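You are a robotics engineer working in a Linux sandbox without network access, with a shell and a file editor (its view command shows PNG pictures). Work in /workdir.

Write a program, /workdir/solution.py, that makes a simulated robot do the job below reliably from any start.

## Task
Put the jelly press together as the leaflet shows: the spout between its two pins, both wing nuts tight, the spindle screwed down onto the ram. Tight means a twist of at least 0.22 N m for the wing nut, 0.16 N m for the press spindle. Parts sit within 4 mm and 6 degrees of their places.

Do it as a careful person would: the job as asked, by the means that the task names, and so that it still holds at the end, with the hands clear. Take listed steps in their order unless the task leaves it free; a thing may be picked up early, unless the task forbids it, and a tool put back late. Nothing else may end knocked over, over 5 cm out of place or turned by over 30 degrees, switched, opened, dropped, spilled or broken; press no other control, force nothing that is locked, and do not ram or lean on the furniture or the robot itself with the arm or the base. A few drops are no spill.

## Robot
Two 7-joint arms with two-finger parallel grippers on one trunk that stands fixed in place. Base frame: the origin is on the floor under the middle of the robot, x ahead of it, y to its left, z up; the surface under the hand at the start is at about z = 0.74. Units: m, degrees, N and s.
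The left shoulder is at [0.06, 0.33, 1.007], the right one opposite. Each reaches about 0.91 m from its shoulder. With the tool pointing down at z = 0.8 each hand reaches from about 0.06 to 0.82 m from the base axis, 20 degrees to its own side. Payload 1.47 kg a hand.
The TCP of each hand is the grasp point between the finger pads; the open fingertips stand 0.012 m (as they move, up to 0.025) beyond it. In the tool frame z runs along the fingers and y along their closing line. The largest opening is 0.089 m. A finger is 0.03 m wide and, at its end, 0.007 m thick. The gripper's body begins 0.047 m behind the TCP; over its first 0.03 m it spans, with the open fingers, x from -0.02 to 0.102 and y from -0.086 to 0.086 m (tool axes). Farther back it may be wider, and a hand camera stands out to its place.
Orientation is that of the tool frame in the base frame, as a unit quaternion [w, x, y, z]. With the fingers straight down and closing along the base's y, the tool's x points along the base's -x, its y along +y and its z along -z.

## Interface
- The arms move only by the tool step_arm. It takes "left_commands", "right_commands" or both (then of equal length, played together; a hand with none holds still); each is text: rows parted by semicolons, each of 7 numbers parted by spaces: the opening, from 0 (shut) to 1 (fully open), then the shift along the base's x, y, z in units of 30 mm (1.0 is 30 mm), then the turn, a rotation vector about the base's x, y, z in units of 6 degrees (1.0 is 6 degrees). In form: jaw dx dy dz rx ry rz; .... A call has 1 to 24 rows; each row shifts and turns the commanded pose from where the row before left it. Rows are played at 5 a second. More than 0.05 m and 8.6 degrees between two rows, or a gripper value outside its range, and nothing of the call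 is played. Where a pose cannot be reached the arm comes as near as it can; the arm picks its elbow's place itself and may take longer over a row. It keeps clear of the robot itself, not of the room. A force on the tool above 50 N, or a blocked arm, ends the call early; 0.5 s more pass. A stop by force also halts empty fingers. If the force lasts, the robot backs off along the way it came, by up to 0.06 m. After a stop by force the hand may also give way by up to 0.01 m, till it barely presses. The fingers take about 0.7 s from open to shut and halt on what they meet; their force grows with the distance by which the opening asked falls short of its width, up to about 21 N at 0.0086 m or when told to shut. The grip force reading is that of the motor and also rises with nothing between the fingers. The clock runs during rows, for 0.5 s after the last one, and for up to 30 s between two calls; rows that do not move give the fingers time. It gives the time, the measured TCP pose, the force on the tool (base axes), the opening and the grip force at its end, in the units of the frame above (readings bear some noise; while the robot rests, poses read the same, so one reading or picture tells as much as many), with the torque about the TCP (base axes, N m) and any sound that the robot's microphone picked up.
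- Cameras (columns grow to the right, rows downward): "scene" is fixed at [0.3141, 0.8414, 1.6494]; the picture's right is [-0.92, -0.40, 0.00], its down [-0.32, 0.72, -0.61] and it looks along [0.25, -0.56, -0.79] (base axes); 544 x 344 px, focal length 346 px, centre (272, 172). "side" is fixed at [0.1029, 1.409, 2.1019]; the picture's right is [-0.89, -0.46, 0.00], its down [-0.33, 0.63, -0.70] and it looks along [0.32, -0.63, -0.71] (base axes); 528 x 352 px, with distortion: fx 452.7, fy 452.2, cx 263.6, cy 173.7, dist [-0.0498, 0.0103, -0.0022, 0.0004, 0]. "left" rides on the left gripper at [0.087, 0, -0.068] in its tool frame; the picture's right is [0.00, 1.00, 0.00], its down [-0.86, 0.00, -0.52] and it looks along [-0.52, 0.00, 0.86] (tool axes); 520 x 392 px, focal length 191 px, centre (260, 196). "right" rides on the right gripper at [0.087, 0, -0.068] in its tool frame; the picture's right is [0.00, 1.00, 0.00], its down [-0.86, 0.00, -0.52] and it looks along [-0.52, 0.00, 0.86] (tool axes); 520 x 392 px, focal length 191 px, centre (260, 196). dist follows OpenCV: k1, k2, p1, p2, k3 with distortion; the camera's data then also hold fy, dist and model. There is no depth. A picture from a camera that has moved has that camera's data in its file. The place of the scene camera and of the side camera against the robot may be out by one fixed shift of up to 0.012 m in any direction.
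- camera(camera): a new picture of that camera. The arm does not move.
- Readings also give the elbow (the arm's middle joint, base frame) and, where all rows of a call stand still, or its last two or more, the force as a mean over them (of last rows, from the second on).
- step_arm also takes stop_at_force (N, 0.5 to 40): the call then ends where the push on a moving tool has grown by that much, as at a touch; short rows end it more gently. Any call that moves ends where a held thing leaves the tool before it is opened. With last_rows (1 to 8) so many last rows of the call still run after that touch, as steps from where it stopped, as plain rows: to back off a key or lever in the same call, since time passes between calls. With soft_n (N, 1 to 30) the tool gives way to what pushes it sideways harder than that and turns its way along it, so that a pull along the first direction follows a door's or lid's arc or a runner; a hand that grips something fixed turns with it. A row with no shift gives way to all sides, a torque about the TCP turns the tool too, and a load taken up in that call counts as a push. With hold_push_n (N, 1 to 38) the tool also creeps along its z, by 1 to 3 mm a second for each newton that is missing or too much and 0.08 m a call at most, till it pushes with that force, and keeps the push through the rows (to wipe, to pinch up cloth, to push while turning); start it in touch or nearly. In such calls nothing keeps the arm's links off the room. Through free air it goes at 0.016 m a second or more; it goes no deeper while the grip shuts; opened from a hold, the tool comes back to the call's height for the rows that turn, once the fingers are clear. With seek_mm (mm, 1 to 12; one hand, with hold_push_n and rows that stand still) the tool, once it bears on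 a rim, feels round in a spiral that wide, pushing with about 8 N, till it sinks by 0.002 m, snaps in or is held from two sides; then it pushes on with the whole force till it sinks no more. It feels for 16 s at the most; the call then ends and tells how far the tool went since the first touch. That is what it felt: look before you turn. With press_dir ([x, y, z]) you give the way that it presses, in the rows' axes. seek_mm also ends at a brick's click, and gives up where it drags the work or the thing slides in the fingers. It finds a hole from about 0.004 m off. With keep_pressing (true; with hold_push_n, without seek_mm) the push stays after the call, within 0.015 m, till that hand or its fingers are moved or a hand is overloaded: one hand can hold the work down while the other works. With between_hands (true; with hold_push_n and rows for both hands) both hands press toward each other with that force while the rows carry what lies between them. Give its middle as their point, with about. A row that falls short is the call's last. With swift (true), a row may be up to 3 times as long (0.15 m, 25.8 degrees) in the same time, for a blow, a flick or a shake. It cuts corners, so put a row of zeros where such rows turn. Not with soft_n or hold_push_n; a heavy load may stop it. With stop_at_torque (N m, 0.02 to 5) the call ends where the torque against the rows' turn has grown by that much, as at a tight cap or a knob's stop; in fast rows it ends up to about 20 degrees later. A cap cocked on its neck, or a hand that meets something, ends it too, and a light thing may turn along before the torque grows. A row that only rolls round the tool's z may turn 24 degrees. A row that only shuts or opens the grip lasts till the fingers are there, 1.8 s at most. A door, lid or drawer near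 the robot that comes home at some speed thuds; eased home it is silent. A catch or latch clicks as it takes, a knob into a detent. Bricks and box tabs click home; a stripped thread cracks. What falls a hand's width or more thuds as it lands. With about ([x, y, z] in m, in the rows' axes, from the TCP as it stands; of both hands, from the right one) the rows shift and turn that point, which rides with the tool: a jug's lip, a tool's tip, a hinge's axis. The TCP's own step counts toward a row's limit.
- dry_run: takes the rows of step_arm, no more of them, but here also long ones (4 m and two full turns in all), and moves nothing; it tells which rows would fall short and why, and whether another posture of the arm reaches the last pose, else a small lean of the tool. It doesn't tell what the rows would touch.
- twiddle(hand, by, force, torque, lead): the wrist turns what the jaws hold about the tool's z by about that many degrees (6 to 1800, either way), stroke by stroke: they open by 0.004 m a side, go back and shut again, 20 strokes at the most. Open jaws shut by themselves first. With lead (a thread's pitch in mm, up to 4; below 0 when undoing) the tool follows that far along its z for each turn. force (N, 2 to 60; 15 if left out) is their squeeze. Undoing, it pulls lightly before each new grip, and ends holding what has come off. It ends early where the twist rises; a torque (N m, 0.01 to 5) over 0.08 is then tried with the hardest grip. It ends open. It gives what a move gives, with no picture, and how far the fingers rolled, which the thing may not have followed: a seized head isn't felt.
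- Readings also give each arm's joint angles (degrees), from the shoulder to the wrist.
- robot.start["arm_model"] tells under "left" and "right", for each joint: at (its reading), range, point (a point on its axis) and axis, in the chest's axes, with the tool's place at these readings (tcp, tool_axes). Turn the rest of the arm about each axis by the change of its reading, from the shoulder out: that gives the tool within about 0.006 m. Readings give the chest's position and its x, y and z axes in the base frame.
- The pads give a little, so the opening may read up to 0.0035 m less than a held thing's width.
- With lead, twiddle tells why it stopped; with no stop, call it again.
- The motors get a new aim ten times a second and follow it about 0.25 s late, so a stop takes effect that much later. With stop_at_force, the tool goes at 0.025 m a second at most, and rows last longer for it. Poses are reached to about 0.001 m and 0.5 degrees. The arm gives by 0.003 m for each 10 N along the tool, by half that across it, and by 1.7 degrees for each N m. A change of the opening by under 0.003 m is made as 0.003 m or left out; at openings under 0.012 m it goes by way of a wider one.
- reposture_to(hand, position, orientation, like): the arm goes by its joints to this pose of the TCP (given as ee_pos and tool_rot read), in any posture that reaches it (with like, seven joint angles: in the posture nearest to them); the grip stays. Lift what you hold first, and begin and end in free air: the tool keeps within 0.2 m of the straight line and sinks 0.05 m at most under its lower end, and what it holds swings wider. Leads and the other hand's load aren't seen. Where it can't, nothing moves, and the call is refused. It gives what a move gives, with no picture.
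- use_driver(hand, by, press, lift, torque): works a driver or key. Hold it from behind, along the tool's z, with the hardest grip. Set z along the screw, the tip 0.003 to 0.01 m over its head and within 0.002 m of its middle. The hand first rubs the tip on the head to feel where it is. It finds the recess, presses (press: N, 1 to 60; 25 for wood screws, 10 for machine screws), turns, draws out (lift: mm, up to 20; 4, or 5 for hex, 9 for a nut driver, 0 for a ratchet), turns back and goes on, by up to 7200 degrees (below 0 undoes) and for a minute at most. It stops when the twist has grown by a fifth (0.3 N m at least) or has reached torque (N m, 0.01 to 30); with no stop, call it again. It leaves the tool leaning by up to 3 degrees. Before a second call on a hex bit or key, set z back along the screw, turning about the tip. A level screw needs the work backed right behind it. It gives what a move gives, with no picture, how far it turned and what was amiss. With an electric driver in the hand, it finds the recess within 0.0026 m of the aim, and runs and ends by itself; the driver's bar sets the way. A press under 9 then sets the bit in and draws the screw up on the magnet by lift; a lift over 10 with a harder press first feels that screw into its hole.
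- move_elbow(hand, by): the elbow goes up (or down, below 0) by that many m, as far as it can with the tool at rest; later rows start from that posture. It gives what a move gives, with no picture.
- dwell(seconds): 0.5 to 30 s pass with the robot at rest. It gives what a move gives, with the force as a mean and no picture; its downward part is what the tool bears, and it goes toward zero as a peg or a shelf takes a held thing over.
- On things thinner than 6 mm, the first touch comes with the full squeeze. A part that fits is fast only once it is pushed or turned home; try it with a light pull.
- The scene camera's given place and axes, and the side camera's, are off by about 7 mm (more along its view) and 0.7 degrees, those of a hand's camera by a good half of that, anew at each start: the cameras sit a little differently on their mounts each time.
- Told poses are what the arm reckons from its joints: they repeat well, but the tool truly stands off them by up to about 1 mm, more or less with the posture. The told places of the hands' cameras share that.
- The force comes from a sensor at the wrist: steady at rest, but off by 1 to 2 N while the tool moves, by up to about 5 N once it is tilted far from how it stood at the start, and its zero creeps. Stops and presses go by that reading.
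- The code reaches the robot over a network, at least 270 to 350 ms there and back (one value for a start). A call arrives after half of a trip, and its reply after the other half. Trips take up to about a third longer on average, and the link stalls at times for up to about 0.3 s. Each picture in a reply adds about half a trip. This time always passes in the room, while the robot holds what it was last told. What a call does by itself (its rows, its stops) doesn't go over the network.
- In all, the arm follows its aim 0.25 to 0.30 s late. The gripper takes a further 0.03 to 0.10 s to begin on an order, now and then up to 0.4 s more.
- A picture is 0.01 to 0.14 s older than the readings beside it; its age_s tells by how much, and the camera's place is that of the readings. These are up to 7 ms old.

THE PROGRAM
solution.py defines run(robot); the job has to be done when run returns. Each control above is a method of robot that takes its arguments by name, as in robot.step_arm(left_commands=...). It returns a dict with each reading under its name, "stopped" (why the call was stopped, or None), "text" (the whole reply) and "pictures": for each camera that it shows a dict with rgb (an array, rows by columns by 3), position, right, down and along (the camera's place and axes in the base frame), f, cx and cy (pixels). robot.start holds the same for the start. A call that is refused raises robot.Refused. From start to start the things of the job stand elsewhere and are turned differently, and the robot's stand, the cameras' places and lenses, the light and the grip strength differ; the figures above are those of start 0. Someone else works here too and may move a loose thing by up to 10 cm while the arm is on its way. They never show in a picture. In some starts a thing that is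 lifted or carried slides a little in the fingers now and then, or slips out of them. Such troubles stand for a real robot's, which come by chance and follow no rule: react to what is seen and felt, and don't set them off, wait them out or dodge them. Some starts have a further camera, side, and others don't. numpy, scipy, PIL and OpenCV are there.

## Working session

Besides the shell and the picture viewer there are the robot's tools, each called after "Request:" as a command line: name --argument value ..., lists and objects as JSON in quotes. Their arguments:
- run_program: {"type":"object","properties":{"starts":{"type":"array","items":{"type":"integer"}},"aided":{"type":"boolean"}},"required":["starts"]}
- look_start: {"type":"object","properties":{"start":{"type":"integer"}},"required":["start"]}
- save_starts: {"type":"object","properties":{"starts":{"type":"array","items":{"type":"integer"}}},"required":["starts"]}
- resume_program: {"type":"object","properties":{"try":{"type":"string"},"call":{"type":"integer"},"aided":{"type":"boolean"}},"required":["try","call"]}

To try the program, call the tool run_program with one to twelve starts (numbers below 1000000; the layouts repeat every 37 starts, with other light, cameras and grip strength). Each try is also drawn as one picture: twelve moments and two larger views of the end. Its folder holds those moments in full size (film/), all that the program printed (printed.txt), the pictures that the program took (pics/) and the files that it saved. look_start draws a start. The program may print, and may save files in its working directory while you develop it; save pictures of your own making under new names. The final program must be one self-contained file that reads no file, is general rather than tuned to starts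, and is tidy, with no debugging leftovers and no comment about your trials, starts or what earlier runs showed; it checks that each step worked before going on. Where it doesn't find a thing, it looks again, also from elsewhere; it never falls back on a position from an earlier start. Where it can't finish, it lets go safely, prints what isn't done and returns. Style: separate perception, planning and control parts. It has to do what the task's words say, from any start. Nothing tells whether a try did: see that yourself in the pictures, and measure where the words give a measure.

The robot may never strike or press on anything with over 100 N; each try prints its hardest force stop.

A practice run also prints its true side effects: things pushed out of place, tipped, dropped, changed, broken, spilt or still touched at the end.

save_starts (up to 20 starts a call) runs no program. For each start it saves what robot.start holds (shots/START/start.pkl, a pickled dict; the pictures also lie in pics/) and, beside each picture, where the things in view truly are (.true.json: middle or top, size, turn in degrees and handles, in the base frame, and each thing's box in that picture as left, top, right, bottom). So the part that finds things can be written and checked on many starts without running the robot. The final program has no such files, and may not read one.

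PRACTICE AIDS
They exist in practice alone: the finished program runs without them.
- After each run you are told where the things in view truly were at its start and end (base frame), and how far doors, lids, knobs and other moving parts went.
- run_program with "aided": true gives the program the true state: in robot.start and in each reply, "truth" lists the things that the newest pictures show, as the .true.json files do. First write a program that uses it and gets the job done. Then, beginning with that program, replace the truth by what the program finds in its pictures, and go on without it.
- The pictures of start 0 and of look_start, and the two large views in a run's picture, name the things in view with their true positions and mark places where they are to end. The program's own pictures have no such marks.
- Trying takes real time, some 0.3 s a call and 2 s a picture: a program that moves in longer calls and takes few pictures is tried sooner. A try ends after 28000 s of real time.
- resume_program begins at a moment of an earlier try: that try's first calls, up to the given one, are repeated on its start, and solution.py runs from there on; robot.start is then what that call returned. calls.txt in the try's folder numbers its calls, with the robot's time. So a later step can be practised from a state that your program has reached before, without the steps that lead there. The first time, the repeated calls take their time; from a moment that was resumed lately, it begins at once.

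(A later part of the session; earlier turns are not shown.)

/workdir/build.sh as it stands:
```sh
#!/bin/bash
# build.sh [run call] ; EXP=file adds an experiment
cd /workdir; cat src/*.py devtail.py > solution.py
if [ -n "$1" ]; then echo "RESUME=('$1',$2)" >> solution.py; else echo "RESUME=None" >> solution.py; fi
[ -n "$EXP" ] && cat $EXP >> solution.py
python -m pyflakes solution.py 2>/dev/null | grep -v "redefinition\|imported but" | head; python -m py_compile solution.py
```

```bash
cd /workdir && ./build.sh && wc -l src/*.py devtail.py && ls
```

```text
   232 src/a_geometry.py
   169 src/b_parts.py
   354 src/c_fit.py
    74 src/d_map.py
   351 src/e_search.py
   217 src/e_world.py
   193 src/f_route.py
   366 src/g_grips.py
    65 src/g_views.py
   123 src/h_arm.py
   341 src/i_hands.py
   216 src/j_job.py
    82 devtail.py
  2783 total
__pycache__
a.log
b.log
build.sh
ctx.sh
d1.pkl
d1.py
d2.pkl
d2.py
d3.py
d4.pkl
d4.py
d5.pkl
d5.py
d6.py
d7.py
d8.pkl
d8.py
data.py
dev.py
devtail.py
dims.py
dims2.py
e1.py
e2.py
e3.py
e4.py
e5.py
ed.py
ex.py
ex2.py
exp_hoop.py
exp_r3.py
geo.py
hbase.py
hx.sh
kin.py
lg.sh
mont.py
mp.py
nutnew0.pkl
nutnew1.pkl
nutref0.pkl
nutref1.pkl
off.py
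p1.py
p2.py
p3.py
p4.py
p5.py
p6.py
p7.py
pf.py
pics
pm.py
q.py
q1.py
q2.py
q3.py
q4.py
q5.py
q6.py
q7.py
q8.py
runs
shots
show.py
sm.sh
sol_a.py
sol_dev.py
solution.py
src
src_ctx10
src_ctx11
src_ctx12
src_ctx2
src_ctx4
src_ctx5
src_ctx6
src_ctx8
src_ctx9
start0
sv.sh
sv2.py
t1.py
t10.py
t11.py
t12.py
t13.py
t14.py
t15.py
t16.py
t17.py
t18.py
t19.py
t2.py
t20.py
t21.py
t22.py
t23.py
t24.py
t25.py
t26.pkl
t26.py
t27.py
t28.py
t29.py
t3.pkl
t3.py
t30.py
t31.py
t32.py
t33.py
t34.py
t4.pkl
t4.py
t5.py
t50.py
t51.py
t52.py
t53.py
t54.py
t55.py
t6.py
t7.pkl
t7.py
t8.py
t9.py
truth.py
v
why.py
```

```bash
cd /workdir && cat src/j_job.py
```

```text
# =============================================================================================
# The job
# =============================================================================================

ORDER = ("stand", "pan", "ring", "stave", "hoop", "ram", "yoke", "washer", "nut", "spindle")
# How far the tool may lean as it fits a part, in degrees. It leans for the hoop so that a corner
# of the finger goes down between two tenons.
MOST_LEANS = {"spindle": (58,), "hoop": (48,)}
PATIENCE = 14             # moves and setbacks allowed for getting one part in


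class Job(Hands):
    """Works through the leaflet, part by part."""

    def work(self, start):
        """Do the job, and tell what is left undone."""
        try:
            self.begin(start)
            self.assemble()
        except Exception as trouble:          # whatever it is, the hands must still let go
            print("Stopped:", trouble)
            note("TROUBLE", trouble, __import__("traceback").format_exc())
        self.clear_away()
        return self.undone()

    def undone(self):
        return [kind for kind in ORDER if len(self.world.fitted(kind)) < KINDS[kind].count]

    def begin(self, start):
        views = [View(start["pictures"][hand], arm.lens, arm.opening)
                 for hand, arm in self.arms.items()]
        for arm in self.arms.values():
            arm.move(raised(arm.tool, max(SURVEY_HEIGHT - arm.tool[2, 3], 0)))
        self.world.chart(self.survey(views), [arm.lens for arm in self.arms.values()])

    def assemble(self):
        tries, most, doubted = 0, 0, []
        while self.undone() or doubted:
            count = sum(thing.fitted for thing in self.world.things)
            tries, most = (tries + 1) * (count <= most), max(count, most)
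            checkpoint(self, self.undone()[:1])
            if tries > PATIENCE:
                raise Trouble("the next part can't be got into its place")
            try:
                self.recover(doubted)
                for kind in self.undone()[:1]:
                    self.advance(kind)
            except Setback as setback:
                print("Setback:", setback)
                note("LOST", setback)
                doubted += setback.things

    def clear_away(self):
        for arm in self.arms.values():
            self.put_back(arm)
        for arm in self.arms.values():
            with contextlib.suppress(Setback):
                self.park(arm)

    def advance(self, kind):
        """Make one move that brings a part of a kind into its place, or nearer to it."""
        for hoop in self.world.loose("hoop"):
            if self.world.at_basket(hoop) and not seat_under(self.world, hoop):
                return self.free(hoop)
        if not (self.world.loose(kind) or self.seek(kind) or self.seek(kind, leniency=0.8)):
            raise Trouble(f"the {kind} is not to be found")
        for thing in self.world.loose(kind):
            seat = seat_under(self.world, thing)
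            if seat:
                return self.make_fast(thing, seat)
        plan = self.plan(kind)
        if not plan:
            self.planner.failed.clear()
            raise Setback(f"there is no way to move the {kind}", *self.world.loose(kind))
        return self.transfer(*plan)

    def free(self, hoop):
        """Lay a caught hoop aside, or else a stave, so that the fingers get at the hoop."""
        (ring,), (stand,) = self.world.every("ring"), self.world.every("stand")
        staves = [stave for stave in self.world.every("stave") if seat_under(self.world, stave)]
        staves.sort(key=lambda stave: 0.15 * abs(carry(inverse(stand.pose), stave.middle)[0])
                    - carry(inverse(hoop.pose), stave.middle)[2])
        for thing, chain in itertools.product([hoop] + staves, self.chains.values()):
            fitted, thing.fitted = thing.fitted, False
            plan = self.plan_relay(thing, 48 * DEG, chain)
            if plan:
                return self.transfer(*plan)
            thing.fitted = fitted
        raise Trouble("the hoop is caught on the staves")

    def transfer(self, take, seat):
        """Move a part, and see how it has come to rest."""
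        thing, tumbled = take.thing, lying(take.thing)
        if thing.kind == "yoke" and seat.base:
            views = [self.look_round(top, 0.05, 3, [take.hand]) for top in self.world.studs()]
            self.world.sight_studs(sum(views, []), 5 * MM)
        self.planner.failed.append((thing.pose @ take.grip.closing, take.grip.width))
        arm = self.take(take)
        self.put(arm, seat)
        self.planner.failed.pop()
        if seat.twist:
            off = np.clip(origin(thing.pose) - origin(seat.pose), -2 * MM, 2 * MM) * (1, 1, 0)
            thing.pose = place(*origin(seat.pose) + off, yaw_of(thing.pose))
        elif seat.base:
            thing.pose = seat.pose
            confirmed = self.world.confirm(thing, arm.look(), LOOSE * 0.2, 0.35)
            note("SEATED", thing.kind, confirmed, carry(inverse(seat.pose), origin(thing.pose)) / MM, turn_vector(inverse(seat.pose) @ thing.pose) / DEG)
            if not (confirmed and seat_under(self.world, thing)):
                raise Setback(f"the {thing.kind} does not look seated", thing)
        else:
            note("RELAY to", origin(seat.pose), tilt_of(seat.pose) / DEG)
            thing.pose = set_down(thing)
            if tumbled:
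                self.seek(thing.kind, thing)

    def make_fast(self, thing, seat):
        """Finish a part that sits in its seat."""
        x, y, z = origin(thing.pose)
        thing.pose = place(x, y, z if seat.twist else seat.pose[2, 3], yaw_of(thing.pose))
        if seat.twist:
            self.tighten(thing, seat)
        elif thing.kind in ("stave", "washer"):
            thing.pose = seat.pose
        elif thing.kind == "pan":
            face_spout(thing, self.look_round((x, y, z), 0.2, 3), self.world.besides(thing))
            if not seat_under(self.world, thing):
                raise Setback("the spout is not between its pins", thing)
        elif thing.kind == "stand" and not any(
                self.world.face_stand(thing, self.look_round((x, y, z), height, count))
                for height, count in ((0.24, 3), (0.2, 4))):
            raise Setback("the stand's pins are not to be made out", thing)
        thing.fitted = True
        self.planner.failed.clear()

    def plan(self, kind):
        """The next move for a part of a kind; or None."""
        loose, goal = self.world.loose(kind), origin(self.planner.next_seat(kind)[0].pose)
        chains = sorted(self.chains.values(), key=lambda chain: norm(chain.shoulder - goal))
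        for most_lean in np.radians(MOST_LEANS.get(kind, (3, 22))):
            plan = self.choose(self.planner.direct(loose, most_lean))
            for chain, thing in itertools.product(chains, loose):
                plan = plan or self.plan_relay(thing, most_lean, chain)
            if plan:
                return plan
        detours = (self.choose(self.planner.detours(thing)) for thing in loose if lying(thing))
        return next(filter(None, detours), None)

    def plan_relay(self, thing, most_lean, chain):
        """A move to a place on the table from which the part is sure to go on; or None."""
        pose, shunned = thing.pose, []
        for _ in range(4):
            plan = self.choose(self.planner.relays(thing, most_lean, chain, shunned))
            if not plan:
                return None
            thing.pose = set_down(thing.moved(plan[1].pose))
            onward, thing.pose = self.choose(self.planner.direct([thing], most_lean)), pose
            if onward:
                return plan
            shunned.append(plan[1].pose)
        return None

    def recover(self, doubted):
        """Free the hands, and work off a list of things whose places are in doubt."""
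        for arm in self.arms.values():
            doubted.insert(0, arm.held)
            self.put_back(arm)
        while doubted:
            thing = doubted.pop(0)
            if thing not in self.world.things:
                continue
            if thing.kind == "hoop" and self.world.at_basket(thing) and self.world.refit_hoop(
                    thing, self.look_round(thing.middle, 0.1, 4)):
                continue
            if not thing.fitted:
                thing.pose = raised(thing.pose, -max(hovering(thing, self.world.things), 0))
            self.seek(thing.kind, thing)

    def seek(self, kind, doubted=None, leniency=1.0):
        """Look for a part that is missing or in doubt; tell whether it was found."""
        doubted = [doubted] if doubted else []
        known = len(self.world.every(kind)) - len(doubted)
        points = [thing.middle for thing in doubted] or self.world.homes(kind)
        for views, region, close in self.lookouts(kind, points):
            self.world.take_stock(views, region, [kind] * close, doubted)
            if close and leniency < 1:
                self.world.find([kind], views, region, leniency=leniency)
            if len(self.world.every(kind)) > known:
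                return True
        return False

    def lookouts(self, kind, points):
        """Pictures, their region and whether they are close-ups: near points, then all over."""
        def close_up(point):
            views = self.look_round(point, 0.09 if kind in SMALL else 0.13, 4)
            return views, grown(point[:2], 0.14), True

        def overviews():
            for x, y, _ in points:
                yield self.look_round((x, y, TABLE), 0.24, 3), grown((x, y), 0.22)
            views = self.tour((hand, parking(chain)) for hand, chain in self.chains.items())
            yield self.survey(views), grown(self.world.outline, 0.02)

        if kind in SMALL:
            yield from map(close_up, points)
        for views, region in overviews():
            yield views, region, False
            glimpses = search(kind, views, self.world.known(kind), region, 3)
            yield from (close_up(thing.middle) for thing, value in glimpses[:4]
                        if kind in SMALL or value > 0.5 * KINDS[kind].least)


def run(robot):
    undone = Job(robot).work(robot.start)
    print("Not done: " + ", ".join(undone) if undone else "The press is put together.")
```

```bash
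cd /workdir && cat src/a_geometry.py src/b_parts.py
```

```text
"""Assemble the jelly press in the order of its leaflet.

The file has five parts: geometry (poses and part models), perception (finding the parts in
pictures), planning (reach, clearance, choice of grips), control (arm motions and touches) and
the job itself. Lengths are in metres and angles in radians unless a name says otherwise.
"""
import contextlib
import copy
import heapq
import itertools
from collections import namedtuple
from functools import cached_property, lru_cache

import cv2
import numpy as np
from scipy import ndimage, sparse
from scipy.linalg import block_diag
from scipy.spatial import ConvexHull, cKDTree

# =============================================================================================
# Geometry
# =============================================================================================

MM = 0.001
DEG = np.pi / 180
TABLE = 0.74
X, Y, Z = np.eye(3)
HANDS = ("left", "right")


def norm(v):
    return np.linalg.norm(v, axis=-1)


def unit(v):
    v = np.asarray(v, float)
    return v / np.maximum(norm(v), 1e-12)[..., None]


def wrap(angle, period=2 * np.pi):
    return (angle + period / 2) % period - period / 2


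def heading(angle):
    return np.array([np.cos(angle), np.sin(angle), 0.0])


def azimuth(v):
    return np.arctan2(v[1], v[0])


def turn(vector):
    """The pose that turns by a rotation vector."""
    pose = np.eye(4)
    pose[:3, :3] = cv2.Rodrigues(np.asarray(vector, float))[0]
    return pose


def turn_vector(pose):
    r = pose[:3, :3]
    axis = np.array([r[2, 1] - r[1, 2], r[0, 2] - r[2, 0], r[1, 0] - r[0, 1]]) / 2
    sine, cosine = norm(axis), (np.trace(r) - 1) / 2
    if sine < 1e-3 and cosine < 0:
        return cv2.Rodrigues(np.ascontiguousarray(r))[0].ravel()
    return axis * (np.arctan2(sine, cosine) / sine if sine > 1e-9 else 1.0)


def shift(x=0.0, y=0.0, z=0.0):
    pose = np.eye(4)
    pose[:3, 3] = x, y, z
    return pose


def place(x, y, z, yaw=0.0):
    return shift(x, y, z) @ turn(Z * yaw)


def inverse(pose):
    out = np.eye(4)
    out[:3, :3] = pose[:3, :3].T
    out[:3, 3] = -pose[:3, :3].T @ pose[:3, 3]
    return out


def carry(pose, points):
    return np.asarray(points) @ pose[:3, :3].T + pose[:3, 3]


def origin(pose):
    return pose[:3, 3]


def yaw_of(pose):
    return azimuth(pose[:3, 0])


def tilt_of(pose):
    return np.arccos(np.clip(pose[2, 2], -1, 1))


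def turned_about(point, vector):
    """The motion that turns by a rotation vector about a point."""
    return shift(*point) @ turn(vector) @ shift(*-np.asarray(point))


def apart(first, second):
    """The distance and the angle between two poses."""
    return norm(origin(first) - origin(second)), norm(turn_vector(inverse(first) @ second))


def raised(pose, height):
    return shift(z=height) @ pose


def polygon(apothem, sides, first_side=0.0):
    angles = first_side + (np.arange(sides) - 0.5) * 2 * np.pi / sides
    return apothem / np.cos(np.pi / sides) * np.c_[np.cos(angles), np.sin(angles)]


def circle(radius, count=16):
    return radius * np.array([heading(2 * np.pi * k / count) for k in range(count)])


def prism(outline, low, high):
    """Corners of an upright prism; this and the next three helpers take millimetres."""
    return MM * np.array([(x, y, z) for z in (low, high) for x, y in outline], float)


def box(xs, ys, zs):
    return MM * np.array(list(itertools.product(xs, ys, zs)), float)


def lathe(*profile, sides=24, at=(0, 0)):
    """Corners of a round body given as (radius, height) pairs."""
    rim = polygon(2 / (1 + 1 / np.cos(np.pi / sides)), sides)
    return MM * np.array([(*(r * p + at), z) for r, z in profile for p in rim])


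def wall(inner, outer, low, high):
    """The convex pieces of a wall between two closed outlines."""
    return [prism([inner[i - 1], inner[i], outer[i], outer[i - 1]], low, high)
            for i in range(len(inner))]


def repeated(solids, count):
    return [carry(turn(Z * 2 * np.pi * i / count), s) for i in range(count) for s in solids]


Edges = namedtuple("Edges", "points along first second sharp")
Faces = namedtuple("Faces", "points normals")


class Shape:
    """A rigid body made of convex solids, with points sampled on its edges and faces."""

    def __init__(self, solids, spacing=4 * MM):
        self.solids, self.spacing = solids, spacing
        self.corners = np.vstack(solids)
        self.low, self.high = self.corners.min(0), self.corners.max(0)
        self.middle = (self.low + self.high) / 2
        self.radius = norm(self.corners - self.middle).max()
        self.hulls = [ConvexHull(s) for s in solids]
        planes = [np.unique(h.equations.round(6), axis=0) for h in self.hulls]
        self.planes = np.vstack(planes)
        self.first_plane = np.cumsum([0] + [len(p) for p in planes[:-1]])

    @cached_property
    def edges(self):
        rows = []
        for hull in self.hulls:
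            for i, neighbours in enumerate(hull.neighbors):
                for j in neighbours[neighbours > i]:
                    first, second = hull.equations[[i, j], :3]
                    if first @ second > 0.9995:
                        continue
                    a, b = hull.points[np.intersect1d(hull.simplices[i], hull.simplices[j])]
                    count = max(1, round(norm(b - a) / self.spacing))
                    rows += [(a + (b - a) * (k + 0.5) / count, unit(b - a), first, second)
                             for k in range(count)]
        points, along, first, second = np.array(rows).transpose(1, 0, 2)
        around = [np.cos(a) * unit(first + second) + np.sin(a) * unit(first - second)
                  for a in np.linspace(0.1, 6.4, 12, endpoint=False)]
        buried = sum(self.distance(points + 0.3 * MM * way) < 0 for way in around)
        own = sum((np.sum(way * first, 1) < 0) & (np.sum(way * second, 1) < 0) for way in around)
        real = (buried <= own) | (buried < 5) | ((buried > 7) & (buried < 11))
        sharp = np.sum(first * second, 1) < 0.78
        return Edges(*(column[real] for column in (points, along, first, second, sharp)))

    @cached_property
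    def faces(self):
        corners = np.vstack([h.points[h.simplices] for h in self.hulls])
        normals = np.vstack([h.equations[:, :3] for h in self.hulls])
        area = norm(np.cross(corners[:, 1] - corners[:, 0], corners[:, 2] - corners[:, 0])) / 2
        count = int(area.sum() / (1.25 * self.spacing) ** 2) + 1
        face = np.searchsorted(np.cumsum(area), (np.arange(count) + 0.5) * area.sum() / count)
        chance = np.random.default_rng(0)
        points = np.einsum("ni,nij->nj", chance.dirichlet(np.ones(3), count), corners[face])
        outer = chance.permutation(
            np.flatnonzero(self.distance(points + 0.3 * MM * normals[face]) > 0))
        return Faces(points[outer], normals[face][outer])

    @cached_property
    def cloud(self):
        return np.vstack([self.faces.points, self.edges.points, self.corners])

    def distance(self, points):
        """A lower bound of each point's distance from the body; negative inside it."""
        heights = points @ self.planes[:, :3].T + self.planes[:, 3]
        return np.maximum.reduceat(heights, self.first_plane, axis=1).min(1)

    def gap(self, points, enough):
        """The least distance of any of the points, or enough if all are farther."""
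        near = points[np.all((points > self.low - enough) & (points < self.high + enough), 1)]
        return min(enough, self.distance(near).min()) if len(near) else enough

    def entry(self, starts, ends, grow=-0.3 * MM):
        """The share of each way, from start to end, after which it enters the body; else 1."""
        planes = self.planes.astype(np.float32)
        start = (starts @ planes[:, :3].T + planes[:, 3] - grow).astype(np.float32)
        rate = (ends - starts).astype(np.float32) @ planes[:, :3].T
        crossing = -start / np.where(np.abs(rate) < 1e-9, 1e-9, rate)
        enter = np.maximum.reduceat(np.where(rate <= -1e-9, crossing, 0), self.first_plane, axis=1)
        leave = np.minimum.reduceat(np.where(rate > -1e-9, crossing, 1), self.first_plane, axis=1)
        return np.where(np.maximum(enter, 0) < np.minimum(leave, 1), enter, 1).min(1).clip(0)

    def outline(self, eye):
        """Indices of the edge points that show as lines from the eye."""
        edges = self.edges
        sight = eye - edges.points
        first, second = (np.sum(n * sight, 1) > 0 for n in (edges.first, edges.second))
        index = np.flatnonzero((first != second) | (first & edges.sharp))
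        return index[self.entry(eye, edges.points[index]) == 1]


# Part models. Each has its origin in the middle of its foot, and z up as it is assembled.

POST = 112 * MM           # from the stand's middle to each post, along its x
PLATE = 32 * MM           # height of the stand's plate
POST_TOP = 160 * MM       # height of the shoulders that bear the yoke
STUD_TOP = 190 * MM
SOCKET = 56 * MM          # from the ring's middle to each socket's middle
NINTH = 40 * DEG
PINS = [(side * x, y) for x, y in ((24.2, -95.4), (62.5, 74)) for side in (1, -1)]    # in mm


def bored(inner, outer, low, high, at=(0, 0), sides=12):
    return wall(polygon(inner, sides) + at, polygon(outer, sides) + at, low, high)


def stand_solids():
    ear = [(x, y * side) for x, y in ((90, 24), (122, 24), (132, 20), (136, 10))
           for side in (1, -1)]
    half = [prism(ear, 20, 32), lathe((7.5, 32), (7.5, 160), at=(112, 0), sides=16),
            lathe((4, 160), (4, 185), (3, 190), at=(112, 0), sides=12)]
    pins = [lathe((3, 32), (3, 38.5), (1.2, 43), at=at, sides=10) for at in PINS]
    return [lathe((104, 20), (104, 32), sides=40)] + pins + repeated(half, 2)


def pan_solids():
    def arc(radius):
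        gap = np.arcsin(15.7 / radius)
        return radius * np.array([heading(a)[:2] for a in np.linspace(gap, 2 * np.pi - gap, 35)])

    spout = [np.vstack([box((86.6, 92), ys, (4, 19.6)), box((122,), ys, (4, 8))])
             for ys in ((15.7, 18.8), (-15.7, -18.8))]
    floor = [prism(arc(92.1), 0, 4), box((80, 122), (-18.8, 18.8), (0, 4))]
    boss = np.vstack([prism(polygon(43.3, 9), 4, 9), prism(polygon(40.3, 9), 12, 12)])
    return wall(arc(88), arc(92.1), 4, 19.4)[1:] + spout + floor + [boss]


def ring_solids():
    slope = np.tan(NINTH / 2)

    def band(inner, outer, height):
        return prism([(r, r * slope * side) for r in (inner, outer) for side in (1, -1)], 0, height)

    webs = [prism([(r, side * y) for r in (49.8, 62.2) for y in (15.75, r * slope)], 4, 18)
            for side in (1, -1)]
    return repeated([band(44, 49.8, 18), band(49.8, 62.2, 4), band(62.2, 68, 18)] + webs, 9)


def stave_solids():
    return [box((-15.3, 15.3), (-5.9, 5.9), (0, 77.3)),
            np.vstack([box((-13.5, 13.5), (-3, 3), (77.3, 93)),
                       box((-11.8, 11.8), (-1.3, 1.3), (95.4,))])]


def yoke_solids():
    def edge(*xs):
        return [(x, np.interp(x, (20, 128), (17.4, 10.7))) for x in xs]

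    def across(*xs):
        return prism([(x, y * side) for x, y in edge(*xs) for side in (1, -1)], 0, 16)

    half = [across(8, 20, 106), across(118, 127.5), box((-8, 8), (8, 17.4), (0, 16))]
    half += [prism([(x, y * side) for x, w in edge(106, 118) for y in (6, w)], 0, 16)
             for side in (1, -1)]
    return repeated(half + bored(4.9, 8.6, 0, 16, (112, 0)), 2) + bored(6, 13.3, 0, 22, sides=16)


def nut_solids():
    rings = ((3.7, 0), (3.7, 12.2), (9, 0), (7.2, 12.2))
    hub = [MM * np.array([(*polygon(r, 12)[j], z) for r, z in rings for j in (i - 1, i)])
           for i in range(12)]
    wing = [(r, y, z) for r, z in ((6.4, 2.2), (20.6, 9.2), (22.5, 20.8), (14.2, 22.2), (6, 11))
            for y in (-1.7, 1.7)]
    return hub + repeated([MM * np.array(wing)], 2)


def spindle_solids():
    lobe = [(0, 0), (18.3, -10.6), (25.9, -3.1), (25.9, 3.1), (18.3, 10.6)]
    return [lathe((5.8, 0), (5.8, 60), sides=12)] + repeated([prism(lobe, 60, 74.6)], 6)


def rack_solids():
    xs = (-70, -57, -43, -7, 7, 43, 57, 70)
    ys = (-75, -62.6, -29.4, -16.6, 16.6, 29.4, 62.6, 75)
    bars = [box(xs[i:i + 2], (-75, 75), (0, 22)) for i in (0, 2, 4, 6)]
    webs = [box(xs[i:i + 2], ys[j:j + 2], (0, 22)) for i in (1, 3, 5) for j in (0, 2, 4, 6)]
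    return bars + webs + [box((-69, 69), (-74, 74), (0, 8))]


def board_solids():
    block = [box((70, 88.5), (-25, 25), (8, 35)), box((101.5, 120), (-25, 25), (8, 35)),
             box((88.5, 101.5), (6.5, 25), (8, 35)), box((88.5, 101.5), (-25, -6.5), (8, 35)),
             box((88.5, 101.5), (-6.5, 6.5), (8, 11))]
    return block + [box((-125, 125), (-35.8, 35.8), (0, 8)), box((-4.7, 59.7), (-3.7, 3.7), (8, 16))]


SHAPES = {
    "stand": Shape(stand_solids()),
    "pan": Shape(pan_solids()),
    "ring": Shape(ring_solids(), 3 * MM),
    "stave": Shape(stave_solids(), 2.5 * MM),
    "hoop": Shape(wall(polygon(60, 9), polygon(64.3, 9), 0, 15.8), 3 * MM),
    "ram": Shape([lathe((47.5, 0), (47.5, 15.2), sides=32), lathe((15.6, 15.2), (15.6, 95.8))]),
    "yoke": Shape(yoke_solids(), 3 * MM),
    "washer": Shape(bored(4, 10.9, 0, 3.6, sides=16), 1.5 * MM),
    "nut": Shape(nut_solids(), 1.5 * MM),
    "spindle": Shape(spindle_solids(), 2.5 * MM),
    "rack": Shape(rack_solids()),
    "board": Shape(board_solids()),
}

# The gripper, in the tool frame.

WIDEST = 0.089
DOWN = np.diag([-1.0, 1.0, -1.0, 1.0])


def finger_length(opening):
    """How far the fingertips stand beyond the TCP."""
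    return np.sqrt(0.055 ** 2 - (opening / 2 - 0.009) ** 2) - 0.0299


@lru_cache(maxsize=None)
def gripper_shape(millimetres):
    def link(half_width, corners):
        return np.roll(prism(corners, -half_width, half_width), 1, axis=1)

    pad, tip = millimetres / 2, finger_length(millimetres * MM) / MM
    sine, cosine = (pad - 9) / 55, (tip + 29.9) / 55
    knuckle = np.array([(0, 8), (44, 26.5), (50, 25), (57, 9), (55, -6), (0, -8)])
    root = np.array([(4, -38), (13, -38), (19, -43), (33, -60), (30, -68), (4, -66)])
    finger = [box((-15, 15), (pad, pad + 7), (tip - 8, tip)),
              box((-15, 15), (pad, pad + 12.5), (tip - 46, tip - 7)), link(14, root + (pad, tip)),
              link(14, [(pad + 3, tip - 46), (12, -76), (40, -85), (pad + 30, tip - 68)]),
              link(10, knuckle @ [(sine, cosine), (cosine, -sine)] + (35, -92))]
    body = [np.vstack([box((-22, 27), (-52, 52), (-46,)), box((-26, 32), (-54, 54), (-66,))]),
            np.vstack([box((-26, 32), (-54, 54), (-66,)), box((-38, 38), (-54, 54), (-150,))]),
            lathe((41, -250), (41, -150), sides=12), box((-59, -30), (-17, 17), (-124, -79)),
            box((72, 110), (-16, 16), (-101, -63)),
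            np.vstack([box((30, 40), (-9, 9), (-135, -105)), box((80,), (-9, 9), (-100, -75))])]
    return Shape(finger + [s * (1, -1, 1) for s in finger] + body)


def gripper(opening):
    return gripper_shape(round(opening / MM))


def open_fingertips():
    """The ends of the open fingers, as closely as they show in a picture."""
    pad, tip = WIDEST / 2 / MM + 0.3, finger_length(WIDEST) / MM
    finger = np.vstack([box((-14.7, 14.7), (pad, pad + thickness), (tip - back,))
                        for back, thickness in ((1.3, 7), (40, 9.2))])
    return Shape([finger, finger * (1, -1, 1)], 2 * MM)


def tool_pose(point, yaw, lean=np.zeros(3)):
    """A tool that points down with its camera facing yaw, then leans by a rotation vector."""
    return shift(*point) @ turn(lean) @ turn(Z * yaw) @ DOWN


def yaw_and_lean(tool):
    axis = np.cross(-Z, tool[:3, 2])
    lean = unit(axis) * np.arctan2(norm(axis), -tool[2, 2])
    return azimuth(-(turn(-lean) @ tool)[:3, 0]), lean


def lean_of(tools):
    return np.arccos(np.clip(-tools[..., 2, 2], -1, 1))
```

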